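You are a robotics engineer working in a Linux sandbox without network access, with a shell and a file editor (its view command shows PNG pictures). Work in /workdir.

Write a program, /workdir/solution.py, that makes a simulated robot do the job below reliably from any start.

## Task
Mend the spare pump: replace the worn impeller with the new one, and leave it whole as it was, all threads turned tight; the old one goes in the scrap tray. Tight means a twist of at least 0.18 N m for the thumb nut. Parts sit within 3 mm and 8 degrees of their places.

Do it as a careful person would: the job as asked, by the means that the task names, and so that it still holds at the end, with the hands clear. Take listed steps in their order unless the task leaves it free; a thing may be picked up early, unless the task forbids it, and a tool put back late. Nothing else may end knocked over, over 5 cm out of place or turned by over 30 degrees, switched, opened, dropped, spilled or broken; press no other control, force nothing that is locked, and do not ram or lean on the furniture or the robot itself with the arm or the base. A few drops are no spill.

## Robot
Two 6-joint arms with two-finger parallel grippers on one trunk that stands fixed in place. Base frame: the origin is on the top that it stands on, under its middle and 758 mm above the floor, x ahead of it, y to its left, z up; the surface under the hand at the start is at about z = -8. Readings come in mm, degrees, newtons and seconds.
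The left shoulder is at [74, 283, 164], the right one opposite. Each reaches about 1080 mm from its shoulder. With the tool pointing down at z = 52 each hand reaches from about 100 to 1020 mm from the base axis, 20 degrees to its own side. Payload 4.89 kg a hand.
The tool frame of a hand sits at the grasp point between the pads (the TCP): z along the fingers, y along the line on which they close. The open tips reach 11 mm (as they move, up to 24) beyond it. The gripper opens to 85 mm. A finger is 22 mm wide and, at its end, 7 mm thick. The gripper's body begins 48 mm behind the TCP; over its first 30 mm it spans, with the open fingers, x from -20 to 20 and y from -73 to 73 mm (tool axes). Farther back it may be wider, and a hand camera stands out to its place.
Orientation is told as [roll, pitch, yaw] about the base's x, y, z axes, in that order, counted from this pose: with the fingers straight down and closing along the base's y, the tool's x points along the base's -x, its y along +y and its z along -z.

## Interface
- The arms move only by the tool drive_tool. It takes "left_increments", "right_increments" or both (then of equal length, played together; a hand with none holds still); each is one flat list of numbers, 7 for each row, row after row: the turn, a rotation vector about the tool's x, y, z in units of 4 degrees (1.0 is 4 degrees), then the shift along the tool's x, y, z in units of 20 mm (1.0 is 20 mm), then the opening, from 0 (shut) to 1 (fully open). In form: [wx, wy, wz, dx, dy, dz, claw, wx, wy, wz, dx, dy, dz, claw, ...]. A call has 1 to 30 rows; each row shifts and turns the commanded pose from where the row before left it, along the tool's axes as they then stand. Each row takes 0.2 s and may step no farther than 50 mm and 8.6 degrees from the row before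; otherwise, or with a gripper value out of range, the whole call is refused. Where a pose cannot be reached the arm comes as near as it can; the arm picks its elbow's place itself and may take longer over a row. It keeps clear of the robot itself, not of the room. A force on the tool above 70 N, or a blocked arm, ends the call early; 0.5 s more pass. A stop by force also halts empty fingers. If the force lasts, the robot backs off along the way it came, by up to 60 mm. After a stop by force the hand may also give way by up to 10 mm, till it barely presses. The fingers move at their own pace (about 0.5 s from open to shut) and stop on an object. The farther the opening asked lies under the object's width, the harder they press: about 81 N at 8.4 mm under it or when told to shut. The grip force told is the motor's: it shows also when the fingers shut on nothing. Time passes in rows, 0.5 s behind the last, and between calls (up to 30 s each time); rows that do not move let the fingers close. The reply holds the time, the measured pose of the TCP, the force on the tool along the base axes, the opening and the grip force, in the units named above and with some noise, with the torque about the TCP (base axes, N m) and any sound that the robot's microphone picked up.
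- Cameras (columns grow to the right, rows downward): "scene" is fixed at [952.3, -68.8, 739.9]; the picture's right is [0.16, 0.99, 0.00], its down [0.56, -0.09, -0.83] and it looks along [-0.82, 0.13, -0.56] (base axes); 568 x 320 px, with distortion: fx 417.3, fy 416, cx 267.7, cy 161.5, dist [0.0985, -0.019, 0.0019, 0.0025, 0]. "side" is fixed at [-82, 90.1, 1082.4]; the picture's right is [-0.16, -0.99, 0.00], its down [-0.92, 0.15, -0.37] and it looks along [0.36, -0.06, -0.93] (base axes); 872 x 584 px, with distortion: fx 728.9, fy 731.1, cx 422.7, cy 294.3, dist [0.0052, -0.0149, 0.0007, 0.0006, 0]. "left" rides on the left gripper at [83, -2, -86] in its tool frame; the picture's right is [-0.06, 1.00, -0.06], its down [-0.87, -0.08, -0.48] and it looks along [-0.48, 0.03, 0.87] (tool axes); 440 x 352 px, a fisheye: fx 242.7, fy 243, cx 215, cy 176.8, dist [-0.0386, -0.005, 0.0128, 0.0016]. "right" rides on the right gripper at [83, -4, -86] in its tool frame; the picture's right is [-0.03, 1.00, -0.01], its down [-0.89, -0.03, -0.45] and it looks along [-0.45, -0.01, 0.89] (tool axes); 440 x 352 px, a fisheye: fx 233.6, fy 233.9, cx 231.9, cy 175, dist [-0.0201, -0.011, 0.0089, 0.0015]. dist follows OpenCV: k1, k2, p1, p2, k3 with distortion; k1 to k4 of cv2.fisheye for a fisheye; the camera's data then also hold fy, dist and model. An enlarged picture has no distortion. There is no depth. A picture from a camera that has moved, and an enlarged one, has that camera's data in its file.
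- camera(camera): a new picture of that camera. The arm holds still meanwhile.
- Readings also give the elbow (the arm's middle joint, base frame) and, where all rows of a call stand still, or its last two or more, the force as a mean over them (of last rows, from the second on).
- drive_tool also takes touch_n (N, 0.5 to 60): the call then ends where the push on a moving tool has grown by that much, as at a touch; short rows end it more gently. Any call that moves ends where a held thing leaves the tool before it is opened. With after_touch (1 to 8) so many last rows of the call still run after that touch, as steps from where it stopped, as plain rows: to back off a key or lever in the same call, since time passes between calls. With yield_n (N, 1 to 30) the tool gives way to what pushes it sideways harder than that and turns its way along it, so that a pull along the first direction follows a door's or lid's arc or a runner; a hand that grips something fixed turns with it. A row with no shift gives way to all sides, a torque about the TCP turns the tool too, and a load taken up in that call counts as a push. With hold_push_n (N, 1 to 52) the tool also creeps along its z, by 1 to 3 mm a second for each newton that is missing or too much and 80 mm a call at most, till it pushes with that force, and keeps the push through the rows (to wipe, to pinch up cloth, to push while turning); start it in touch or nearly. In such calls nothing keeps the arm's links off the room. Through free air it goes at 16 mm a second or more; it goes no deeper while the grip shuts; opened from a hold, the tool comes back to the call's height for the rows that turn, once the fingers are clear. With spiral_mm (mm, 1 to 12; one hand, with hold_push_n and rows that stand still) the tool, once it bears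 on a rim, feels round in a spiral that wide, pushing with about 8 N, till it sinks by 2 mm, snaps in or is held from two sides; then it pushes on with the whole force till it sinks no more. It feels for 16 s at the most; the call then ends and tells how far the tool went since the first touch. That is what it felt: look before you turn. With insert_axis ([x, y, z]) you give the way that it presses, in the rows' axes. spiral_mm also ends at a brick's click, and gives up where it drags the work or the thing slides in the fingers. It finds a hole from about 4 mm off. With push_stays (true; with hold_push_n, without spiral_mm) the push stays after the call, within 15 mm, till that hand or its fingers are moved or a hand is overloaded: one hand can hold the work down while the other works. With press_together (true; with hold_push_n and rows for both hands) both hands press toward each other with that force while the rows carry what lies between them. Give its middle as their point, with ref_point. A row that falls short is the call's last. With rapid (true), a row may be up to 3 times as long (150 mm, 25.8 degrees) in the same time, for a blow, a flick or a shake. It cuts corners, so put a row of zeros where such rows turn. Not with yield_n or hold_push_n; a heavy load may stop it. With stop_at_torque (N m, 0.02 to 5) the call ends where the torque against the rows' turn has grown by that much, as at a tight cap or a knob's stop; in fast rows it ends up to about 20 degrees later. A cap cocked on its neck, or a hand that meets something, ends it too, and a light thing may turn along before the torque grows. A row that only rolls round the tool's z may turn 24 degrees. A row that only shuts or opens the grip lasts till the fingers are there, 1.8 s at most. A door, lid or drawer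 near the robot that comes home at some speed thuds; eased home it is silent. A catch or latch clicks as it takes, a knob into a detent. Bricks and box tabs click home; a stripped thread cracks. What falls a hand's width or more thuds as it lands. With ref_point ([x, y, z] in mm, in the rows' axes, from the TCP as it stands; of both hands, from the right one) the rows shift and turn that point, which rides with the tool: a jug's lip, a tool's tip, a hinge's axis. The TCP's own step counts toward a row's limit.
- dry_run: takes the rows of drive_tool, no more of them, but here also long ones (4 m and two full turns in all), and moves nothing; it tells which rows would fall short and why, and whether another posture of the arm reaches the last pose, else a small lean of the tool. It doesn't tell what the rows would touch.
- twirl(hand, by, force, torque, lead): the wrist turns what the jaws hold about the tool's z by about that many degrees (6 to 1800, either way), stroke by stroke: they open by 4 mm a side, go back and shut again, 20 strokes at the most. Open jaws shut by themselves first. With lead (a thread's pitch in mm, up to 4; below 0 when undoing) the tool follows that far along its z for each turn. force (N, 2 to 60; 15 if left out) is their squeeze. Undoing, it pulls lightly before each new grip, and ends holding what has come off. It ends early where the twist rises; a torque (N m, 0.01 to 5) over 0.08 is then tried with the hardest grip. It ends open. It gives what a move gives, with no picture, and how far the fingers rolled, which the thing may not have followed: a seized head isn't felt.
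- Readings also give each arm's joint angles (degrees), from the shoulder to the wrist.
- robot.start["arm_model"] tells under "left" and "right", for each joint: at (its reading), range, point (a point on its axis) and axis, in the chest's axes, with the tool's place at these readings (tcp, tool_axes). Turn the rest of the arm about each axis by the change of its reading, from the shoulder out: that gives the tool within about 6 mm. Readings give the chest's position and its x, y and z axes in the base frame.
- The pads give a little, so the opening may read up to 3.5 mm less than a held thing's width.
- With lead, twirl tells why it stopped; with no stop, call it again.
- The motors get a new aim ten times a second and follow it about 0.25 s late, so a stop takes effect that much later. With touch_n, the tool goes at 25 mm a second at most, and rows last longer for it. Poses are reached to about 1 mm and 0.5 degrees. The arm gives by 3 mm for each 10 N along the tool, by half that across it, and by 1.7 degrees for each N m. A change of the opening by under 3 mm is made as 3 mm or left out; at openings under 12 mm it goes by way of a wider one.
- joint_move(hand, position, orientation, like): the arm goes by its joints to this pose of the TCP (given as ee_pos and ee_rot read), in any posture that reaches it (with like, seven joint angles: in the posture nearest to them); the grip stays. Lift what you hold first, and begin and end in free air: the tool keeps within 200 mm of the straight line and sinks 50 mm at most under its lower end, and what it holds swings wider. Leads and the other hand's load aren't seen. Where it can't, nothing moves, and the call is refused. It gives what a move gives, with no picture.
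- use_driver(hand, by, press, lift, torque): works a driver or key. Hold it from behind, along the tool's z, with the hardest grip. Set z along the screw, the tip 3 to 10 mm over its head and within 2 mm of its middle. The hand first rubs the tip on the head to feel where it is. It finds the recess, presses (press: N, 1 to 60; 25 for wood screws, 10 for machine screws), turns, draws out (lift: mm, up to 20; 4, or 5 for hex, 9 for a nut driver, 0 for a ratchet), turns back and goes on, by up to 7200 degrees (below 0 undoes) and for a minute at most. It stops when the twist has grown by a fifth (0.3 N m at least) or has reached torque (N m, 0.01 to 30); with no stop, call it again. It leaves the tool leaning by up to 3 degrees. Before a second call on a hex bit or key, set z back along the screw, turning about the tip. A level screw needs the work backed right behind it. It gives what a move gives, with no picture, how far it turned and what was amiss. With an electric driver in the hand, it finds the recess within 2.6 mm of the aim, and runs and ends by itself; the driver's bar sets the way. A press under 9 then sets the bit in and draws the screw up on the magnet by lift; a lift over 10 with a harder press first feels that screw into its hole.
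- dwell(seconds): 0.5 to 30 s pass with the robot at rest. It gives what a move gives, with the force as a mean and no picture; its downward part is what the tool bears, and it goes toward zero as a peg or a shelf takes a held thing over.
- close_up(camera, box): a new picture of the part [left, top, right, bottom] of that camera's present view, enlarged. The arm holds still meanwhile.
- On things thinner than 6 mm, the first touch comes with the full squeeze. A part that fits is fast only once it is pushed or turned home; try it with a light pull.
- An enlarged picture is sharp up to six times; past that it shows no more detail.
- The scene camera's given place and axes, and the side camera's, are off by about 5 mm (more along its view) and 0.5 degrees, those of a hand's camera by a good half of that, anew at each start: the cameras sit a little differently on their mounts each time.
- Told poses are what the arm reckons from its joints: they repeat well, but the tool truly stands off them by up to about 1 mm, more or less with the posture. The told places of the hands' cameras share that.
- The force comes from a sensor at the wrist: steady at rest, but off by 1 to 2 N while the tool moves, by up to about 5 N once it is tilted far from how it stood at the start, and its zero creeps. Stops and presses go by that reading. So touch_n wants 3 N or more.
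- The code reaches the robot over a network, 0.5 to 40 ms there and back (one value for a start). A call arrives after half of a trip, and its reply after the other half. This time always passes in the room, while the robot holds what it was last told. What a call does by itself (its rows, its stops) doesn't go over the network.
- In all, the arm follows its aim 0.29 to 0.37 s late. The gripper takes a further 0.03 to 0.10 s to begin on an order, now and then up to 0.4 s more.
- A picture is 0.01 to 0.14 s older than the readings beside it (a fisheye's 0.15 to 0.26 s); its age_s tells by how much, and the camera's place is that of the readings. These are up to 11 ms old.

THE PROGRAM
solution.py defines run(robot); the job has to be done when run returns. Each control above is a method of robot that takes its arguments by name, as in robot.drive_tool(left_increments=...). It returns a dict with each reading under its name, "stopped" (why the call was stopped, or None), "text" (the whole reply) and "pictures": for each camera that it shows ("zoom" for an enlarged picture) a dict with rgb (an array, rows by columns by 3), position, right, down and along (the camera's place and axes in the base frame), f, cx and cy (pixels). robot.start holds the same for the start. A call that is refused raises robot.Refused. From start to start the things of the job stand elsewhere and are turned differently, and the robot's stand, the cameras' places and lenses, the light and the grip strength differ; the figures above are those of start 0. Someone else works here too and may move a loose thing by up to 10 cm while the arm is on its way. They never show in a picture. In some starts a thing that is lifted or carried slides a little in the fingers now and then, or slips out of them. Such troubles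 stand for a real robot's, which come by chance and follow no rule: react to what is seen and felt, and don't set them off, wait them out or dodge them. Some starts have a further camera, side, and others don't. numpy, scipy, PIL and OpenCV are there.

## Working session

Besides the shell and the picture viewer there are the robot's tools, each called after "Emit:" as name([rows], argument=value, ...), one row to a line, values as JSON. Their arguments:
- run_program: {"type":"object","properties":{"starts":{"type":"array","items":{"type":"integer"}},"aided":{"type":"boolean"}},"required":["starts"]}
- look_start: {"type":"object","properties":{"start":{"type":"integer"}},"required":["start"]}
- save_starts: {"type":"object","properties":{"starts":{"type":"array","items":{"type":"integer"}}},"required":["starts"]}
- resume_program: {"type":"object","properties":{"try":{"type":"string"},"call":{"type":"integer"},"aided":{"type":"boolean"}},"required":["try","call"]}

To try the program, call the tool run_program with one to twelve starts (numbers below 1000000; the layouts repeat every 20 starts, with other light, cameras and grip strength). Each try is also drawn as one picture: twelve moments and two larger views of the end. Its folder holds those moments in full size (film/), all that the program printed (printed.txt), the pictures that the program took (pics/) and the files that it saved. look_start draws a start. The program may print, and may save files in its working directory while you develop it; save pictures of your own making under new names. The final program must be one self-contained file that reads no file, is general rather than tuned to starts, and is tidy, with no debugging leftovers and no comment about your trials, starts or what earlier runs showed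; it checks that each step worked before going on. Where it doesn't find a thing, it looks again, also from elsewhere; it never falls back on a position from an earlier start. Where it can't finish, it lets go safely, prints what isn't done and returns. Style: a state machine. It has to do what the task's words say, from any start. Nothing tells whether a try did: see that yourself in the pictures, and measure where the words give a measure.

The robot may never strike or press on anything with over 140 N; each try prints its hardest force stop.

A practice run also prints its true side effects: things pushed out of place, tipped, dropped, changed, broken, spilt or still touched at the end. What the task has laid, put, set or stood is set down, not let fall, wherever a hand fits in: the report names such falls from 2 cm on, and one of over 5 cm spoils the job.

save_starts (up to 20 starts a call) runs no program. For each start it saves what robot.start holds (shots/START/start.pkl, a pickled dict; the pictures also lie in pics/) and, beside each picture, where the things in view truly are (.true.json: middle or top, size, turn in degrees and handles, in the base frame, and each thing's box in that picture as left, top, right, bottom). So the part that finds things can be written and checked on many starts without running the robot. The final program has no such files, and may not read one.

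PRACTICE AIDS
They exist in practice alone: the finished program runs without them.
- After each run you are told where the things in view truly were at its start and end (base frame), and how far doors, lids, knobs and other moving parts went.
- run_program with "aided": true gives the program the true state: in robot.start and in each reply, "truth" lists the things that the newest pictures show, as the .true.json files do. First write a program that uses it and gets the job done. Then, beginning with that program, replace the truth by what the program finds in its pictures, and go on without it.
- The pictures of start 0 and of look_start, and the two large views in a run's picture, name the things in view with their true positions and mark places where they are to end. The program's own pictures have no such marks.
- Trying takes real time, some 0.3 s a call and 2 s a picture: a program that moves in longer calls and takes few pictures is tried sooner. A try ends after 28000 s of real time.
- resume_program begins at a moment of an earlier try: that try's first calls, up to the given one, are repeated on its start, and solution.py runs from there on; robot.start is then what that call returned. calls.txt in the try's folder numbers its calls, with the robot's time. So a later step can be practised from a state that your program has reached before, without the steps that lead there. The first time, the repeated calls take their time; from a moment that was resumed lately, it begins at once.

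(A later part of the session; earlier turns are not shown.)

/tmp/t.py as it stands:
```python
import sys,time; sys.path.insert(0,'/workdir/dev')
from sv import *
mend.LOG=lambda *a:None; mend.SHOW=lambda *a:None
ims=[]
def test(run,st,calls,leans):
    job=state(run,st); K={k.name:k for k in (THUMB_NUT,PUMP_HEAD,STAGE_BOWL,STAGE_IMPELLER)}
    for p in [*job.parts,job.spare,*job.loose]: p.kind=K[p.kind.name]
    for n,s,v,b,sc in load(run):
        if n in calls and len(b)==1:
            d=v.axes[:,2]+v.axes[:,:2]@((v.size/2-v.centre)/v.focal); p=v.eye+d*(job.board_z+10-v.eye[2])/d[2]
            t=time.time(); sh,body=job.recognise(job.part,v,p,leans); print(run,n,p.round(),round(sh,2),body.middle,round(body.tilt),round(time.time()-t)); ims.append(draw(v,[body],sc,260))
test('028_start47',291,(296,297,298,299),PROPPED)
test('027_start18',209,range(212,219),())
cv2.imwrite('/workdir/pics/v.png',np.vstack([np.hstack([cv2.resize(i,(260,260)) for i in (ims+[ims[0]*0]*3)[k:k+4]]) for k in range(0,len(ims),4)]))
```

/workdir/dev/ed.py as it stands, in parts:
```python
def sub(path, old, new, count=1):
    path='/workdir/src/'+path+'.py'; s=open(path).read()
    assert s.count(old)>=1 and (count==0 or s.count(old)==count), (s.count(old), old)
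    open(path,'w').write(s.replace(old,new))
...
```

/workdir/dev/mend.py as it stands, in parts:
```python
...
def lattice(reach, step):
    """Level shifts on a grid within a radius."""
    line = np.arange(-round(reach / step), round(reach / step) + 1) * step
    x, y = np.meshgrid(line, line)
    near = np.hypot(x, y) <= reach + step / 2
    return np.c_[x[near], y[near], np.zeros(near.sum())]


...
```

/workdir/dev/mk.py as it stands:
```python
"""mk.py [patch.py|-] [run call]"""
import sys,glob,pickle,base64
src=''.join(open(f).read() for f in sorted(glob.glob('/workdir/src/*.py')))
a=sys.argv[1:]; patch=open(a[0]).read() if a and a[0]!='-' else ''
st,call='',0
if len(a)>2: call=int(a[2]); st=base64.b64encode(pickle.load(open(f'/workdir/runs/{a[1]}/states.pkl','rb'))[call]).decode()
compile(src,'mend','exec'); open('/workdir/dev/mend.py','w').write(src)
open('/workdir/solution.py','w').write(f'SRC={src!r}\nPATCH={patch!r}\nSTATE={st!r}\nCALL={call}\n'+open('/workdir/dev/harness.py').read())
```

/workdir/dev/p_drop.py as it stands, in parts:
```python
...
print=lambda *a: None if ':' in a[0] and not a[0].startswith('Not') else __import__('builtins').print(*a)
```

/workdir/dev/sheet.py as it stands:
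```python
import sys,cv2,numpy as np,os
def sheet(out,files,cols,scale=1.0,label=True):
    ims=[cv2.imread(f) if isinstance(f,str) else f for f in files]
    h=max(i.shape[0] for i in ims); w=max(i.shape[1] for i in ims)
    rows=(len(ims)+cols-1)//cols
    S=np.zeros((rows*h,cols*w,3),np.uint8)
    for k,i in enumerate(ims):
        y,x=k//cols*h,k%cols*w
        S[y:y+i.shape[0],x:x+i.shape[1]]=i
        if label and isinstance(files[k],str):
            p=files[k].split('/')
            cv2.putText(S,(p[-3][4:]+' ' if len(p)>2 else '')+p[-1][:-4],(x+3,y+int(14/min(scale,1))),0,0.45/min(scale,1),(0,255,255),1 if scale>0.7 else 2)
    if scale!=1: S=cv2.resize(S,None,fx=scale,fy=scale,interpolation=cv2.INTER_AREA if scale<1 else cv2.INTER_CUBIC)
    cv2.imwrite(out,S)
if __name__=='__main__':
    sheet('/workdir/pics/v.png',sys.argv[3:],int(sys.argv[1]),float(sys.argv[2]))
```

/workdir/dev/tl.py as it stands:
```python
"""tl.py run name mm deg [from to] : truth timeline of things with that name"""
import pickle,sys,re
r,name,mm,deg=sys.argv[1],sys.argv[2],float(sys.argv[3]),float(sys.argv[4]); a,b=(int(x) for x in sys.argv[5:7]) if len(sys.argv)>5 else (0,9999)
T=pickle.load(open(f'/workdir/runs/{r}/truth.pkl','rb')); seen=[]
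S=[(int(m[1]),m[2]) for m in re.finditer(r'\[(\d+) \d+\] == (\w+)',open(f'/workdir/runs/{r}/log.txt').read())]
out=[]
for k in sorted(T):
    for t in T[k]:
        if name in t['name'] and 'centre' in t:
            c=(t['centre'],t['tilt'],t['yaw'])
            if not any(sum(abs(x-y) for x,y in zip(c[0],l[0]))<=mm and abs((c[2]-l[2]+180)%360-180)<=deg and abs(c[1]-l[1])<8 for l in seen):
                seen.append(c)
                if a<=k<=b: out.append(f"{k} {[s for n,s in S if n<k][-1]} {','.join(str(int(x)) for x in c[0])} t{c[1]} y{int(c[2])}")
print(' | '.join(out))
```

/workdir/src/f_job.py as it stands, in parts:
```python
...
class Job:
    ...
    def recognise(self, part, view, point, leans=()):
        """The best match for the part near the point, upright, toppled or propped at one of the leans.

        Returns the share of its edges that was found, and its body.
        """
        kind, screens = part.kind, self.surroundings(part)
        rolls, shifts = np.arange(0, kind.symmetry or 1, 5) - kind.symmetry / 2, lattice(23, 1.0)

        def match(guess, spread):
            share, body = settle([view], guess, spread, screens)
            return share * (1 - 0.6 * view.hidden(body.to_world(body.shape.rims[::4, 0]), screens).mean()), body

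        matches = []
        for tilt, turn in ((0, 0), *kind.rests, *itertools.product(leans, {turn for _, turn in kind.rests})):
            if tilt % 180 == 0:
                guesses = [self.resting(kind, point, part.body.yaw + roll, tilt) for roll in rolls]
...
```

View /workdir/pics/v.png

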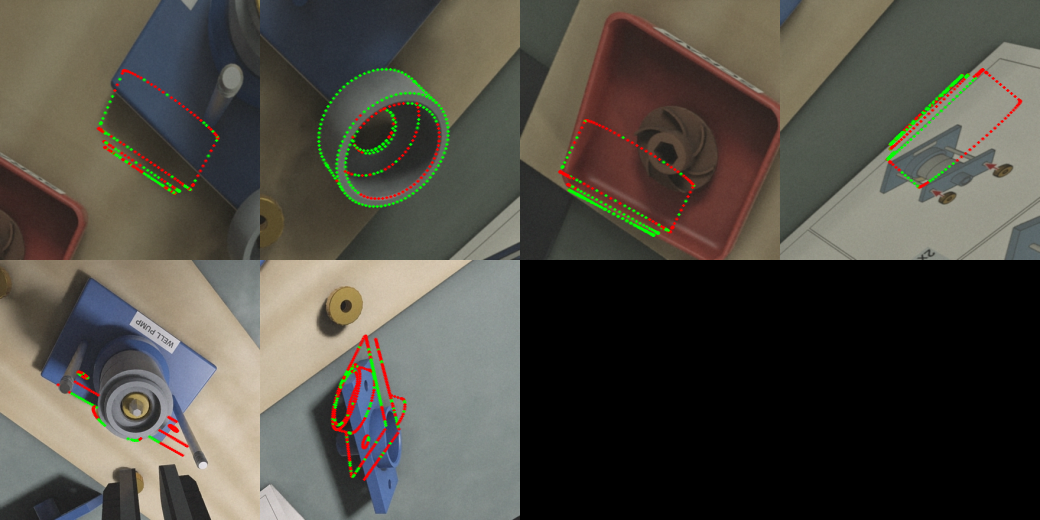

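```bash
cd /workdir && cat dev/ed.py dev/p_drop.py dev/final.py dev/drops.sh && python3 - <<'E'
import sys; sys.path.insert(0,'dev')
from ed import *
sub('f_job','''        rolls, shifts = np.arange(0, kind.symmetry or 1, 5) - kind.symmetry / 2, lattice(23, 1.0)
''','''        rolls = np.arange(0, kind.symmetry or 1, 5) - kind.symmetry / 2
        shifts = lattice(23, 1.0) * max(1.0, kind.radius / 40)
''')
E
python3 dev/mk.py dev/p_drop.py && python3 /tmp/t.py
```

```text
def sub(path, old, new, count=1):
    path='/workdir/src/'+path+'.py'; s=open(path).read()
    assert s.count(old)>=1 and (count==0 or s.count(old)==count), (s.count(old), old)
    open(path,'w').write(s.replace(old,new))
def method(path, name, new):
    """replace a whole method (4-space indent)"""
    import re
    path='/workdir/src/'+path+'.py'; s=open(path).read()
    m=re.search(r'^    def '+name+r'\(.*?(?=^    def |^    @|^    # ---|^\S|\Z)', s, re.S|re.M); assert m, name
    old=m.group(0); tail=old[len(old.rstrip('\n')):]
    open(path,'w').write(s[:m.start()]+(new.strip('\n')+tail if new.strip() else '')+s[m.end():])
# open the fingers at random moments of a carry, to exercise the recovery
import random
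RATE=1/45.0; pass
_init=Job.__init__; _drive=Arm.drive; G={}
def init(self,robot):
    _init(self,robot); G['job']=self; G['rng']=random.Random(str(robot.start['left_ee_pos'])+str(robot.start['left_contact_force'])); G['left']=G['rng'].expovariate(RATE); G['n']=0; G['had']={}
Job.__init__=init
def drive(self,rows,**o):
    job=G['job']
    free=job.held is not None and self is job.arm and (o.get('rapid') or o.get('touch_n') in (12,6)) and G['n']<5 and G['had'].get(job.part,0)<1
    if free:
        cost=[max(.2,np.linalg.norm(r[3:6])*20/25) if 'touch_n' in o else .2 for r in rows]; cost[0]+=1.0
        for k,c in enumerate(cost):
            G['left']-=c
            if G['left']<0:
                G['left']=G['rng'].expovariate(RATE); G['n']+=1; G['had'][job.part]=1
                w=(job.jaws+6)/85; b=job.in_hand()[0]
                _drive(self,rows[:k]+[[*r[:6],w] for r in ([[0]*7]*2 if k==0 else rows[k:k+3])],**o)
                _drive(self,[[0,0,0,0,0,0,w]]*2+[[0]*7]*2)
                T=self.robot.camera(camera='scene').get('truth',[]); LOG('DROP',job.part.kind.name,job.in_hand()[0].origin.round(),'off pump',round(apart(self.tcp,job.foot.origin)))
                self.reply=dict(self.reply,stopped='the held thing left the tool'); return self.reply['stopped']
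    return _drive(self,rows,**o)
Arm.drive=drive
_fl=Job.find_lost
def find_lost(self):
    try: return _fl(self)
    except Trouble as t:
        if 'not to be found' in str(t) or 'does not look' in str(t): self.part.setbacks+=12
        raise
Job.find_lost=find_lost
print=lambda *a: None if ':' in a[0] and not a[0].startswith('Not') else __import__('builtins').print(*a)
import glob,re
src=''.join(open(f).read() for f in sorted(glob.glob('/workdir/src/*.py')))
out=[]
for l in src.split('\n'):
    if re.match(r'\s*(LOG|SHOW)\(',l): continue
    out.append(re.split(r'; \[?(?:LOG|SHOW)\(',l)[0])
s=re.sub(r'\n{4,}','\n\n\n','\n'.join(out)).rstrip()+'\n'
assert 'LOG' not in s and 'SHOW' not in s
compile(s,'solution','exec'); open('/workdir/solution.py','w').write(s); print(len(s.split('\n')),'lines; longest',max(map(len,s.split('\n'))))
#!/bin/bash
for r in /workdir/runs/$1*; do echo "## $(basename $r)"; grep -h "DROP\|TROUBLE\|force on the tool pass\|!! .*force.* N" $r/log.txt | grep -v "${2:-left the tool}" | sed 's/^\[\([0-9]*\) [0-9]*\]/\1/; s/TROUBLE //; s/  */ /g; s/the //g' | cut -c1-90 | awk '{k=$0; sub(/^[0-9]* /,"",k); if(k!=p) printf "%s; ", $0; p=k} END{print ""}'; done
028_start47 296 [ 240. -220.   14.] 0.37 [ 254.85 -216.3    31.3 ] 90 9
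028_start47 297 [ 343. -209.   14.] 0.74 [ 337.71 -215.75   28.17] 155 8
028_start47 298 [ 187. -315.   14.] 0.51 [ 195.24 -337.41   39.22] 68 9
028_start47 299 [434. -91.  14.] 0.37 [444.5  -83.77  25.37] 113 10
027_start18 215 [291.  97.  11.] 0.25 [260.24  75.07  39.84] 0 13
027_start18 218 [447. 186.  11.] 0.46 [468.56 149.68  16.74] 122 12
```

View /workdir/pics/v.png

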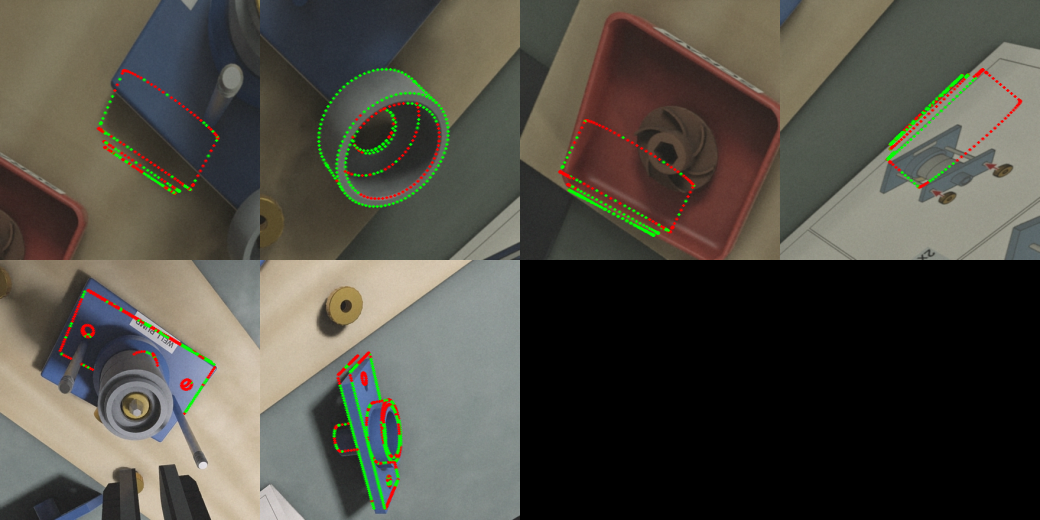

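```bash
cd /workdir && sed -e "s/^test('028.*//" -e "s/range(212,219)/(218,)/" -e "s/t=time.time(); sh/p=np.array([456.,164,11]); t=time.time(); sh/" /tmp/t.py > /tmp/t2.py && python3 /tmp/t2.py; nproc; ls runs | tail -3
```

```text
027_start18 218 [456. 164.  11.] 0.92 [473.8  148.52  16.54] 122 5
2
028_start52
028_start53
028_start58
```

Emit:
run_program(starts=[31,47,61,62,63,64,66,69,72,74,75,78], aided=true)

```text
start 31: the program ran to its end; ended at 1351 s after 526 calls; force stops 0; side effects: wp impeller0 was dropped, not set down; picture: runs/029_start31/film.png
truly, at the start (base frame, mm): spare pump foot middle [275.0, -21.0, 69.0], turned -65.0 degrees; impeller middle [315.0, 230.0, 18.0], turned 157.0 degrees; stage bowl middle [275.0, -21.0, 63.0], turned -65.0 degrees; stage bowl middle [275.0, -21.0, 89.0], turned -65.0 degrees; pump head middle [275.0, -21.0, 121.0], turned -65.0 degrees; thumb nut middle [255.0, 22.0, 129.0], turned 178.0 degrees; thumb nut middle [295.0, -64.0, 130.0], turned -111.0 degrees; scrap top [182.0, -237.0, 9.0], turned 81.0 degrees; putty carton middle [538.0, 186.0, 92.0], turned 7.0 degrees; spare pump leaflet middle [489.0, -270.0, 123.0], turned -101.0 degrees; starch bottle middle [494.0, 50.0, 111.0], turned -50.0 degrees; preserve jar middle [585.0, 487.0, 108.0], turned -43.0 degrees
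truly, at the end (base frame, mm): 
Not done: the new impeller is not fitted; the pump is not whole; the thumb nuts are not tight
END ok 526

start 47: the program ran to its end; ended at 1249 s after 493 calls; force stops 0; side effects: wp worn was dropped, not set down; picture: runs/029_start47/film.png
truly, at the start (base frame, mm): spare pump foot middle [276.0, -142.0, 68.0], turned -95.0 degrees; impeller middle [273.0, 144.0, 17.0], turned -77.0 degrees; stage bowl middle [275.0, -142.0, 62.0], turned -95.0 degrees; stage bowl middle [275.0, -142.0, 89.0], turned -95.0 degrees; pump head middle [275.0, -142.0, 121.0], turned -95.0 degrees; thumb nut middle [279.0, -92.0, 129.0], turned -83.0 degrees; thumb nut middle [271.0, -192.0, 127.0], turned -95.0 degrees; scrap top [203.0, -313.0, 8.0], turned -175.0 degrees; spare pump leaflet middle [512.0, -241.0, 124.0], turned -97.0 degrees; pump parts board middle [260.0, -21.0, 0.0], turned -93.0 degrees
truly, at the end (base frame, mm): spare pump foot middle [276.0, -143.0, 68.0], turned -94.0 degrees; impeller middle [276.0, -143.0, 59.0], turned -153.0 degrees; stage bowl middle [276.0, -144.0, 62.0], turned -95.0 degrees; stage bowl middle [277.0, -143.0, 89.0], turned -95.0 degrees; pump head middle [276.0, -144.0, 121.0], turned -94.0 degrees; thumb nut middle [276.0, -145.0, 148.0], turned -96.0 degrees; thumb nut middle [272.0, -193.0, 128.0], turned 123.0 degrees; worn impeller middle [203.0, -313.0, 20.0], turned -99.0 degrees; scrap top [203.0, -313.0, 8.0], turned -175.0 degrees; pump parts board middle [260.0, -21.0, 0.0], turned -93.0 degrees
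Not done: the pump is not whole; the thumb nuts are not tight
END ok 493

start 61: the program ran to its end; ended at 1153 s after 491 calls; force stops 0; side effects: none; picture: runs/029_start61/film.png
truly, at the start (base frame, mm): spare pump foot middle [225.0, 33.0, 74.0], turned -84.0 degrees; impeller middle [237.0, 151.0, 19.0], turned -26.0 degrees; stage bowl middle [225.0, 33.0, 68.0], turned -84.0 degrees; stage bowl middle [225.0, 33.0, 97.0], turned -84.0 degrees; pump head middle [225.0, 32.0, 132.0], turned -84.0 degrees; thumb nut middle [219.0, 82.0, 141.0], turned -102.0 degrees; thumb nut middle [230.0, -17.0, 138.0], turned -84.0 degrees; scrap top [207.0, -237.0, 9.0], turned -8.0 degrees; spare pump leaflet middle [494.0, -213.0, 124.0], turned -92.0 degrees; sprats tin middle [510.0, 117.0, 47.0], turned -155.0 degrees; pump parts board middle [257.0, 73.0, 1.0], turned -92.0 degrees
truly, at the end (base frame, mm): spare pump foot middle [224.0, 32.0, 74.0], turned -83.0 degrees; impeller middle [224.0, 32.0, 65.0], turned -79.0 degrees; stage bowl middle [224.0, 31.0, 68.0], turned -80.0 degrees; stage bowl middle [224.0, 32.0, 97.0], turned -86.0 degrees; pump head middle [224.0, 32.0, 131.0], turned -84.0 degrees; thumb nut middle [218.0, 81.0, 139.0], turned 62.0 degrees; thumb nut middle [230.0, -17.0, 139.0], turned 34.0 degrees; worn impeller middle [207.0, -238.0, 22.0], turned -96.0 degrees; scrap top [208.0, -238.0, 9.0], turned -8.0 degrees; pump parts board middle [257.0, 73.0, 1.0], turned -92.0 degrees; sprats tin middle [510.0, 117.0, 47.0], turned -155.0 degrees; spare pump leaflet middle [494.0, -213.0, 124.0], turned -92.0 degrees
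END ok 491

start 62: the program ran to its end; ended at 1302 s after 586 calls; force stops 0; side effects: none; picture: runs/029_start62/film.png
truly, at the start (base frame, mm): spare pump foot middle [308.0, -80.0, 65.0], turned -85.0 degrees; impeller middle [290.0, 90.0, 13.0], turned 51.0 degrees; stage bowl middle [308.0, -80.0, 60.0], turned -85.0 degrees; stage bowl middle [308.0, -80.0, 86.0], turned -85.0 degrees; pump head middle [308.0, -80.0, 119.0], turned -85.0 degrees; thumb nut middle [303.0, -32.0, 128.0], turned -159.0 degrees; thumb nut middle [312.0, -128.0, 128.0], turned 89.0 degrees; scrap top [232.0, -271.0, 4.0], turned 85.0 degrees; spare pump leaflet middle [539.0, -194.0, 121.0], turned -92.0 degrees; preserve jar middle [601.0, 363.0, 106.0], turned -36.0 degrees; pump parts board middle [290.0, 33.0, -4.0], turned -91.0 degrees
truly, at the end (base frame, mm): spare pump foot middle [308.0, -80.0, 65.0], turned -85.0 degrees; impeller middle [308.0, -80.0, 56.0], turned -24.0 degrees; stage bowl middle [308.0, -80.0, 60.0], turned -85.0 degrees; stage bowl middle [308.0, -81.0, 86.0], turned -99.0 degrees; pump head middle [309.0, -81.0, 119.0], turned -85.0 degrees; thumb nut middle [304.0, -33.0, 126.0], turned -4.0 degrees; thumb nut middle [312.0, -128.0, 126.0], turned -143.0 degrees; worn impeller middle [233.0, -272.0, 17.0], turned -95.0 degrees; scrap top [232.0, -271.0, 4.0], turned 85.0 degrees; pump parts board middle [290.0, 33.0, -4.0], turned -91.0 degrees
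END ok 586

start 63: the program ran to its end; ended at 1158 s after 493 calls; force stops 0; side effects: none; picture: runs/029_start63/film.png
truly, at the start (base frame, mm): spare pump foot middle [240.0, 15.0, 62.0], turned -80.0 degrees; impeller middle [307.0, 235.0, 13.0], turned -66.0 degrees; stage bowl middle [240.0, 15.0, 57.0], turned -80.0 degrees; stage bowl middle [240.0, 15.0, 82.0], turned -80.0 degrees; pump head middle [240.0, 14.0, 114.0], turned -80.0 degrees; thumb nut middle [232.0, 60.0, 121.0], turned 19.0 degrees; thumb nut middle [248.0, -30.0, 120.0], turned -80.0 degrees; scrap top [189.0, -234.0, 4.0], turned -100.0 degrees; spare pump leaflet middle [487.0, -199.0, 115.0], turned -92.0 degrees; preserve jar middle [562.0, 510.0, 102.0], turned 5.0 degrees
truly, at the end (base frame, mm): spare pump foot middle [240.0, 15.0, 62.0], turned -79.0 degrees; impeller middle [240.0, 15.0, 54.0], turned -78.0 degrees; stage bowl middle [240.0, 15.0, 57.0], turned -79.0 degrees; stage bowl middle [239.0, 15.0, 82.0], turned -79.0 degrees; pump head middle [239.0, 15.0, 113.0], turned -80.0 degrees; thumb nut middle [231.0, 60.0, 120.0], turned 32.0 degrees; thumb nut middle [249.0, -30.0, 120.0], turned -101.0 degrees; worn impeller middle [190.0, -234.0, 17.0], turned -98.0 degrees; scrap top [189.0, -234.0, 4.0], turned -100.0 degrees; pump parts board middle [264.0, 67.0, -3.0], turned -94.0 degrees; spare pump leaflet middle [487.0, -199.0, 115.0], turned -92.0 degrees
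END ok 493

start 64: the program ran to its end; ended at 1146 s after 483 calls; force stops 0; side effects: none; picture: runs/029_start64/film.png
truly, at the start (base frame, mm): spare pump foot middle [343.0, 52.0, 68.0], turned -101.0 degrees; impeller middle [272.0, 275.0, 19.0], turned -86.0 degrees; stage bowl middle [343.0, 52.0, 62.0], turned -101.0 degrees; stage bowl middle [343.0, 52.0, 88.0], turned -101.0 degrees; pump head middle [343.0, 52.0, 118.0], turned -101.0 degrees; thumb nut middle [352.0, 98.0, 126.0], turned -177.0 degrees; thumb nut middle [334.0, 7.0, 125.0], turned -101.0 degrees; scrap top [276.0, -163.0, 11.0], turned -179.0 degrees; spare pump leaflet middle [565.0, -152.0, 124.0], turned -97.0 degrees; pump parts board middle [326.0, 141.0, 3.0], turned -91.0 degrees; scrap tray middle [276.0, -163.0, 19.0], turned -179.0 degrees
truly, at the end (base frame, mm): spare pump foot middle [344.0, 52.0, 68.0], turned -101.0 degrees; impeller middle [344.0, 52.0, 59.0], turned -152.0 degrees; stage bowl middle [344.0, 52.0, 62.0], turned -101.0 degrees; stage bowl middle [344.0, 52.0, 88.0], turned -101.0 degrees; pump head middle [344.0, 52.0, 118.0], turned -102.0 degrees; thumb nut middle [353.0, 97.0, 125.0], turned 87.0 degrees; thumb nut middle [335.0, 7.0, 125.0], turned 101.0 degrees; worn impeller middle [278.0, -169.0, 23.0], turned -87.0 degrees; scrap top [277.0, -164.0, 11.0], turned -179.0 degrees; scrap tray middle [277.0, -164.0, 19.0], turned -179.0 degrees; pump parts board middle [327.0, 141.0, 3.0], turned -91.0 degrees
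END ok 483

start 66: the program ran to its end; ended at 1055 s after 391 calls; force stops 0; side effects: wp nut0 was dropped, not set down; picture: runs/029_start66/film.png
truly, at the start (base frame, mm): spare pump foot middle [338.0, -107.0, 63.0], turned -91.0 degrees; stage bowl middle [337.0, -107.0, 58.0], turned -91.0 degrees; impeller middle [324.0, 16.0, 14.0], turned 22.0 degrees; stage bowl middle [337.0, -107.0, 83.0], turned -91.0 degrees; pump head middle [337.0, -107.0, 114.0], turned -91.0 degrees; thumb nut middle [338.0, -60.0, 122.0], turned 169.0 degrees; thumb nut middle [337.0, -154.0, 121.0], turned -91.0 degrees; scrap top [238.0, -366.0, 5.0], turned 76.0 degrees; putty carton middle [550.0, 30.0, 88.0], turned 12.0 degrees; spare pump leaflet middle [525.0, -296.0, 118.0], turned -95.0 degrees; pump parts board middle [295.0, -73.0, -2.0], turned -94.0 degrees
truly, at the end (base frame, mm): spare pump foot middle [337.0, -107.0, 63.0], turned -91.0 degrees; stage bowl middle [337.0, -108.0, 58.0], turned -90.0 degrees; impeller middle [337.0, -108.0, 80.0], turned -31.0 degrees; stage bowl middle [337.0, -108.0, 83.0], turned -91.0 degrees; pump head middle [337.0, -107.0, 114.0], turned -91.0 degrees; thumb nut middle [329.0, -155.0, 137.0], turned -171.0 degrees; thumb nut middle [336.0, -154.0, 121.0], turned -125.0 degrees; worn impeller middle [240.0, -370.0, 18.0], turned -98.0 degrees; scrap top [238.0, -366.0, 5.0], turned 76.0 degrees; putty carton middle [550.0, 30.0, 88.0], turned 12.0 degrees; pump parts board middle [295.0, -73.0, -2.0], turned -94.0 degrees
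Not done: the pump is not whole; the thumb nuts are not tight
END ok 391

start 69: the program ran to its end; ended at 1646 s after 542 calls; force stops 0; side effects: none; picture: runs/029_start69/film.png
truly, at the start (base frame, mm): spare pump foot middle [319.0, -28.0, 73.0], turned -78.0 degrees; impeller middle [252.0, 221.0, 19.0], turned -84.0 degrees; stage bowl middle [319.0, -28.0, 67.0], turned -78.0 degrees; stage bowl middle [319.0, -28.0, 95.0], turned -78.0 degrees; pump head middle [319.0, -28.0, 128.0], turned -78.0 degrees; thumb nut middle [308.0, 21.0, 135.0], turned -78.0 degrees; thumb nut middle [329.0, -77.0, 135.0], turned -78.0 degrees; scrap top [288.0, -260.0, 10.0], turned 94.0 degrees; spare pump leaflet middle [618.0, -238.0, 127.0], turned -85.0 degrees; pump parts board middle [318.0, 49.0, 2.0], turned -86.0 degrees
truly, at the end (base frame, mm): spare pump foot middle [319.0, -28.0, 73.0], turned -78.0 degrees; impeller middle [319.0, -28.0, 64.0], turned -74.0 degrees; stage bowl middle [319.0, -28.0, 67.0], turned -85.0 degrees; impeller middle [319.0, -28.0, 91.0], turned -76.0 degrees; stage bowl middle [319.0, -29.0, 95.0], turned -92.0 degrees; pump head middle [315.0, 317.0, 29.0], turned -67.0 degrees; thumb nut middle [284.0, 87.0, 14.0], turned -64.0 degrees; thumb nut middle [359.0, 121.0, 14.0], turned -87.0 degrees; worn impeller middle [288.0, -261.0, 23.0], turned -151.0 degrees; scrap top [289.0, -260.0, 10.0], turned 94.0 degrees; pump parts board middle [318.0, 49.0, 2.0], turned -86.0 degrees
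Not done: the pump is not whole; the thumb nuts are not tight
END ok 542

start 72: the program ran to its end; ended at 913 s after 363 calls; force stops 0; side effects: wp nut0 was dropped, not set down; picture: runs/029_start72/film.png
truly, at the start (base frame, mm): spare pump foot middle [318.0, -51.0, 73.0], turned -49.0 degrees; impeller middle [291.0, 111.0, 19.0], turned -132.0 degrees; stage bowl middle [318.0, -51.0, 67.0], turned -49.0 degrees; stage bowl middle [318.0, -51.0, 95.0], turned -49.0 degrees; pump head middle [318.0, -51.0, 128.0], turned -49.0 degrees; thumb nut middle [286.0, -15.0, 136.0], turned 55.0 degrees; thumb nut middle [349.0, -88.0, 137.0], turned 51.0 degrees; scrap top [285.0, -285.0, 9.0], turned 88.0 degrees; light bulb box middle [532.0, 69.0, 45.0], turned 14.0 degrees; spare pump leaflet middle [599.0, -285.0, 123.0], turned -79.0 degrees; preserve jar middle [526.0, 378.0, 109.0], turned -49.0 degrees; pump parts board middle [295.0, -9.0, 2.0], turned -82.0 degrees
truly, at the end (base frame, mm): spare pump foot middle [318.0, -51.0, 73.0], turned -49.0 degrees; impeller middle [318.0, -52.0, 64.0], turned -169.0 degrees; stage bowl middle [318.0, -51.0, 67.0], turned -51.0 degrees; stage bowl middle [318.0, -51.0, 95.0], turned -46.0 degrees; pump head middle [318.0, -51.0, 128.0], turned -49.0 degrees; thumb nut middle [268.0, -161.0, 14.0], turned 114.0 degrees; thumb nut middle [317.0, -52.0, 157.0], turned 116.0 degrees; scrap top [286.0, -285.0, 9.0], turned 88.0 degrees; pump parts board middle [295.0, -9.0, 2.0], turned -82.0 degrees; light bulb box middle [532.0, 69.0, 45.0], turned 14.0 degrees
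Not done: the pump is not whole; the thumb nuts are not tight
END ok 363

start 74: the program ran to its end; ended at 942 s after 358 calls; force stops 0; side effects: none; picture: runs/029_start74/film.png
truly, at the start (base frame, mm): spare pump foot middle [319.0, 118.0, 70.0], turned -97.0 degrees; impeller middle [272.0, -11.0, 20.0], turned -173.0 degrees; stage bowl middle [319.0, 118.0, 64.0], turned -97.0 degrees; stage bowl middle [319.0, 118.0, 90.0], turned -97.0 degrees; pump head middle [319.0, 117.0, 122.0], turned -97.0 degrees; thumb nut middle [324.0, 166.0, 130.0], turned -125.0 degrees; thumb nut middle [313.0, 71.0, 128.0], turned -97.0 degrees; scrap top [293.0, -306.0, 11.0], turned -75.0 degrees; light bulb box middle [485.0, 433.0, 45.0], turned 93.0 degrees; spare pump leaflet middle [566.0, -205.0, 122.0], turned -86.0 degrees; pump parts board middle [294.0, -21.0, 3.0], turned -80.0 degrees
truly, at the end (base frame, mm): spare pump foot middle [318.0, 118.0, 70.0], turned -97.0 degrees; impeller middle [318.0, 118.0, 61.0], turned 80.0 degrees; stage bowl middle [318.0, 118.0, 64.0], turned -106.0 degrees; stage bowl middle [318.0, 118.0, 90.0], turned -95.0 degrees; pump head middle [318.0, 118.0, 121.0], turned -97.0 degrees; thumb nut middle [209.0, 117.0, 15.0], turned -80.0 degrees; thumb nut middle [319.0, 117.0, 148.0], turned -34.0 degrees; worn impeller middle [293.0, -307.0, 23.0], turned -92.0 degrees; scrap top [293.0, -306.0, 11.0], turned -75.0 degrees; pump parts board middle [294.0, -21.0, 3.0], turned -80.0 degrees
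Not done: the pump is not whole; the thumb nuts are not tight
END ok 358

start 75: the program ran to its end; ended at 1207 s after 518 calls; force stops 0; side effects: none; picture: runs/029_start75/film.png
truly, at the start (base frame, mm): spare pump foot middle [256.0, -156.0, 67.0], turned -85.0 degrees; stage bowl middle [256.0, -156.0, 61.0], turned -85.0 degrees; impeller middle [324.0, 17.0, 14.0], turned 65.0 degrees; stage bowl middle [256.0, -156.0, 89.0], turned -85.0 degrees; pump head middle [256.0, -156.0, 122.0], turned -85.0 degrees; thumb nut middle [252.0, -108.0, 130.0], turned -101.0 degrees; thumb nut middle [260.0, -204.0, 128.0], turned -85.0 degrees; scrap top [198.0, -342.0, 5.0], turned 168.0 degrees; spare pump leaflet middle [497.0, -331.0, 120.0], turned -101.0 degrees; pump parts board middle [305.0, -48.0, -3.0], turned -99.0 degrees; floor soap bottle middle [625.0, -6.0, 99.0], turned -179.0 degrees; scrap tray middle [198.0, -342.0, 14.0], turned 168.0 degrees
truly, at the end (base frame, mm): spare pump foot middle [256.0, -157.0, 67.0], turned -85.0 degrees; stage bowl middle [256.0, -156.0, 61.0], turned -86.0 degrees; impeller middle [256.0, -156.0, 85.0], turned 94.0 degrees; stage bowl middle [256.0, -156.0, 88.0], turned -87.0 degrees; pump head middle [256.0, -157.0, 121.0], turned -86.0 degrees; thumb nut middle [252.0, -109.0, 129.0], turned -172.0 degrees; thumb nut middle [260.0, -205.0, 129.0], turned 58.0 degrees; worn impeller middle [198.0, -346.0, 18.0], turned -99.0 degrees; scrap top [198.0, -343.0, 5.0], turned 168.0 degrees; pump parts board middle [305.0, -49.0, -3.0], turned -99.0 degrees
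END ok 518

start 78: the program ran to its end; ended at 941 s after 416 calls; force stops 0; side effects: none; picture: runs/029_start78/film.png
truly, at the start (base frame, mm): spare pump foot middle [278.0, 82.0, 72.0], turned -76.0 degrees; stage bowl middle [277.0, 82.0, 66.0], turned -76.0 degrees; impeller middle [287.0, 269.0, 15.0], turned -156.0 degrees; stage bowl middle [277.0, 82.0, 95.0], turned -76.0 degrees; pump head middle [277.0, 81.0, 131.0], turned -76.0 degrees; thumb nut middle [265.0, 129.0, 140.0], turned -86.0 degrees; thumb nut middle [289.0, 34.0, 138.0], turned -76.0 degrees; scrap top [267.0, -152.0, 5.0], turned 165.0 degrees; spare pump leaflet middle [585.0, -143.0, 121.0], turned -84.0 degrees; scrap tray middle [267.0, -152.0, 15.0], turned 165.0 degrees
truly, at the end (base frame, mm): spare pump foot middle [278.0, 82.0, 72.0], turned -77.0 degrees; stage bowl middle [278.0, 81.0, 66.0], turned -80.0 degrees; impeller middle [278.0, 81.0, 92.0], turned 160.0 degrees; stage bowl middle [278.0, 81.0, 95.0], turned -79.0 degrees; pump head middle [278.0, 81.0, 131.0], turned -77.0 degrees; thumb nut middle [267.0, 129.0, 139.0], turned 15.0 degrees; thumb nut middle [289.0, 34.0, 139.0], turned 130.0 degrees; worn impeller middle [268.0, -154.0, 20.0], turned 168.0 degrees; scrap top [268.0, -153.0, 5.0], turned 165.0 degrees; scrap tray middle [268.0, -153.0, 15.0], turned 165.0 degrees; pump parts board middle [287.0, 131.0, -3.0], turned -88.0 degrees
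END ok 416
```

```bash
cd /workdir && bash dev/drops.sh 029; cat dev/l.sh
```

```text
## 029_start31
77 DROP thumb nut [260. 18. 192.] off pump 41; 176 worn impeller did not reach floor of tray; 212 DROP impeller [274. -20. 172.] off pump 1; 265 impeller does not go onto its seat; 
## 029_start47
165 DROP impeller [ 204. -314. 140.] off pump 187; 204 DROP impeller [ 276. -141. 130.] off pump 1; 204 impeller slipped out of fingers; 286 DROP stage bowl [ 276. -142. 188.] off pump 1; 362 DROP thumb nut [ 316. -283. 5.] off pump 146; 436 DROP thumb nut [ 276. -143. 182.] off pump 1; 491 thumb nut is not to be found; 
## 029_start61
89 DROP thumb nut [334. 61. 191.] off pump 115; 123 DROP pump head [304. 252. 60.] off pump 235; 123 pump head slipped out of fingers; 
## 029_start62
112 DROP stage bowl [217. 50. 182.] off pump 158; 179 DROP impeller [ 232. -274. 15.] off pump 208; 180 impeller slipped out of fingers; 221 DROP impeller [307. -80. 128.] off pump 1; 221 impeller slipped out of fingers; 360 DROP thumb nut [ 311. -127. 186.] off pump 48; 
## 029_start63
145 DROP stage bowl [221. 215. 56.] off pump 201; 145 stage bowl slipped out of fingers; 192 DROP impeller [308. 235. 1.] off pump 231; 
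## 029_start64
58 DROP thumb nut [344. 183. 37.] off pump 131; 58 thumb nut slipped out of fingers; 163 DROP impeller [253. 171. 183.] off pump 149; 
## 029_start66
131 DROP stage bowl [ 217. -217. 66.] off pump 163; 163 DROP impeller [ 239. -372. 60.] off pump 283; 163 impeller slipped out of fingers; 320 DROP thumb nut [ 337. -107. 175.] off pump 1; 389 thumb nut is not to be found; 
## 029_start69
124 stage bowl slipped out of fingers; 188 worn impeller did not reach floor of tray; 205 DROP impeller [ 418. -277. 178.] off pump 269; 296 DROP stage bowl [316. -29. 184.] off pump 1; 377 DROP pump head [ 337. -111. 187.] off pump 84; 406 fingers met something on their way to pump head; 455 fingers did not close on pump head; 484 fingers met something on their way to pump head; 516 fingers did not close on pump head; 
## 029_start72
51 DROP thumb nut [ 267. -161. 191.] off pump 121; 239 fingers did not close on stage bowl; 300 DROP thumb nut [317. -52. 188.] off pump 1; 361 thumb nut is not to be found; 
## 029_start74
165 DROP impeller [ 294. -308. 66.] off pump 427; 165 impeller slipped out of fingers; 300 DROP thumb nut [316. 119. 182.] off pump 2; 355 thumb nut is not to be found; 
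## 029_start75
103 DROP pump head [316. 133. 53.] off pump 296; 103 pump head slipped out of fingers; 300 DROP thumb nut [285. -2. 71.] off pump 165; 300 thumb nut slipped out of fingers; 
## 029_start78
82 DROP thumb nut [368. 182. 56.] off pump 135; 82 thumb nut slipped out of fingers; 167 DROP impeller [278. 82. 140.] off pump 1; 
#!/bin/bash
# l.sh run from to
awk -v a=$2 -v b=$3 '{n=substr($1,2)+0} n>=a && n<=b' /workdir/runs/$1/log.txt | grep -v "== choose" | sed 's/  */ /g; s/\[ /[/g; s/^\[\([0-9]*\) [0-9]*\]/\1/' | cut -c1-${4:-140}
```

```bash
cd /workdir && bash dev/l.sh 029_start31 165 190; echo; bash dev/l.sh 029_start31 208 275; echo; bash dev/l.sh 029_start69 178 192; echo;  bash dev/l.sh 029_start72 232 246
```

```text
168 grip [-0.04 0.5 -0.9 ] [-0.32 0.71 1.04] -0.18 50.20
170 == discard impeller
172 tray [180.46 -261.1 26.29] 86.01
175 in hand 0.59 [-0.06 0.54 0.12] 0.40 -0.74 slid 0.65 [-0.54 0.78 1.11] 0.38 w -0.18
176 put [180.46 -261.1 10.29] 13.92 0.34 [-68.7 0.3 0. ]
176 TROUBLE the worn impeller did not reach the floor of the tray
176 == recover impeller
178 == set_aside impeller
181 in hand 0.67 [-0.38 -0.33 0.08] 0.32 -0.45 slid 0.74 [-0.74 -0.34 1.01] 1.10 w -0.18
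183 put [294.76 -240.65 6.29] 0.10 0.47 [-59.3 0.2 -0.3]
184 == fetch impeller
187 rusty True -0.00
187 recognise 0.77 [295.58 -240.31 19.05] 91.99 0.00 []
190 grip [0.42 0.01 0.1 ] [0.09 0.79 0.57] -0.18 50.40
190 == discard impeller

209 pump 0 0.84 [-0.01 0.05 -0.02] -0.11
212 DROP impeller [274. -20. 172.] off pump 1
212 TROUBLE the left hand did not get to [275. -21. 221.]: the held thing left the tool
212 == recover impeller
214 == find_lost impeller
216 pump 0 0.64 [0.01 0.15 -0.13] 0.00
216 on pump 0.35 [-0.35 0.34 -0.02] 1.20
216 askew 0.56 [-0.16 0.27 55.02] 4.88
218 search [273.61 -20.47 31.7 ] [[414, -264], [277, -293], [467, 50], [415, -374], [422, -132], [182, -72], [349, -78]]
219 recognise 0.26 [328.31 -80.44 26.12] 7.88 90.15 []
220 rusty False 0.41
220 recognise 0.66 [175.54 -50.39 19.03] -16.42 0.00 []
221 recognise 0.18 [254.48 -299.57 18.92] 134.76 180.00 []
222 recognise 0.24 [440.18 -130.54 13.51] -113.93 134.60 []
223 recognise 0.33 [467.88 33.1 17.75] 1.81 56.92 []
224 recognise 0.36 [435.31 -271.25 17.77] 67.55 55.55 []
227 rusty False 0.43
227 recognise 0.64 [175.14 -50.26 19. ] -15.82 0.00 []
227 == fetch impeller
230 rusty False 0.43
230 recognise 0.60 [174.85 -50.59 19.01] -15.90 0.00 []
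233 grip [0.3 0.62 0.07] [0.1 0.55 0.69] 0.34 50.60
233 == set_aside impeller
236 in hand 0.67 [-0.63 0.69 -0.21] 0.03 0.43 slid 0.78 [-0.66 0.66 -0.14] 0.26 w -0.26
236 SLID
238 put [324.76 204.35 6.29] -1.41 0.26 [-16.2 15. 0.1]
239 == fetch impeller
242 rusty False 0.45
242 recognise 0.80 [324.67 204.85 18.95] 21.07 0.00 []
245 grip [0.13 -0.05 0.1 ] [0.59 0.76 0.89] -0.18 50.80
245 == fit_on impeller
247 pump 0 0.63 [0.22 0.1 -0.13] -0.11
250 in hand 0.68 [-1.61 0.14 -0.19] 0.30 0.86 slid 0.72 [-0.89 0.2 -0.71] 0.93 w -0.18
252 lowered row 7: touch 54.29 [0.7 0.5 -0.3] [-0.05, 0.08, 0.0]
255 WIGGLED None 23.20
256 lowered row 7: touch 23.20 [1.5 -0.7 1.5] [-0.01, 0.08, 0.01]
257 !! row 4: it sank and bears again, or is held from two sides
257 ! {'the left tool went since the first touch': [0.0, -0.5, 0.1]}
257 WIGGLED row 4: it sank and bears again, or is held from two sides 23.10
258 lowered row 6: touch 23.20 [1.3 0.9 1.4] [-0.03, 0.17, 0.02]
261 WIGGLED None 22.99
262 lowered row 7: touch 22.99 [0.9 1.1 1. ] [-0.13, 0.11, 0.01]
265 WIGGLED None 22.99
265 TROUBLE the impeller does not go onto its seat
265 == recover impeller
268 == set_aside impeller
271 in hand 0.71 [-0.39 -0.09 -0.14] 0.59 -0.02 slid 0.76 [0.75 0.15 -0.61] 2.41 w -0.18
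273 put [314.76 199.35 6.29] -2.30 0.28 [-17.5 -0.3 0.1]
274 == fetch impeller

180 grip [0.69 -0.37 1.25] [-0.23 -0.81 0.29] -0.07 53.20
182 == discard impeller
184 tray [296.24 -292.43 25.99] 13.82
187 in hand 0.75 [-0.11 0.48 -0.05] 0.11 -0.54 slid 0.76 [-0.03 0.55 -0.12] 0.19 w -0.07
188 put [296.24 -292.43 9.99] 22.69 0.11 [-61.4 0. -0.2]
188 TROUBLE the worn impeller did not reach the floor of the tray
188 == recover impeller
190 == set_aside impeller

233 == fetch stage bowl
236 recognise 0.92 [386.86 -171.54 23.01] 160.53 0.00 []
239 grip [0.24 0.14 -0.34] [0.16 0.89 0.9 ] -51.99 31.80
239 TROUBLE the fingers did not close on the stage bowl
239 == recover stage bowl
242 == find_lost stage bowl
244 pump 3 0.84 [0.07 -0.16 -0.1 ] 0.12
244 on pump 0.24 [-0.13 0.33 -0.03] -0.00
244 askew 0.34 [0.41 -0.03 -0.51] 8.22
246 search [386.86 -171.54 23.01] [[552, -415], [536, -305], [401, -255], [507, -176], [398, -353], [251, -373], [356, -129]]
```

```bash
cd /workdir && grep -h "tray \[" runs/029_start31/log.txt runs/029_start69/log.txt; python3 dev/tl.py 029_start31 scrap 3 5 | head; python3 dev/sv.py 3 400 029_start31 172 216 220; cp pics/v.png pics/v1.png; python3 dev/sv.py 3 400 029_start69 184; cp pics/v.png pics/v2.png;  python3 dev/sv.py 3 400 029_start72 236 246; python3 -c "
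import cv2,numpy as np
a,b,c=[cv2.imread('pics/'+n) for n in ('v1.png','v2.png','v.png')]
print(a.shape,b.shape,c.shape)
cv2.imwrite('pics/v.png',np.vstack([a,np.hstack([b[:,:400],c[:,:800]])]))"
```

```text
[3 9]   tray [ 183.82 -235.26   20.  ] 81.87
[172 436]   tray [ 180.46 -261.1    26.29] 86.01
[192 485]   tray [ 182.7  -236.95   26.29] 81.25
[200 501]   tray [ 182.31 -236.6    26.29] 81.47
[3 9]   tray [ 288.9  -260.23   20.  ] 3.18
[184 490]   tray [ 296.24 -292.43   25.99] 13.82
[258 726]   tray [ 288.54 -261.16   25.99] 3.81
[266 742]   tray [ 288.81 -261.08   25.99] 3.81
4 survey 182,-237,18 t0 y81
(800, 1200, 3) (400, 1200, 3) (400, 1200, 3)
```

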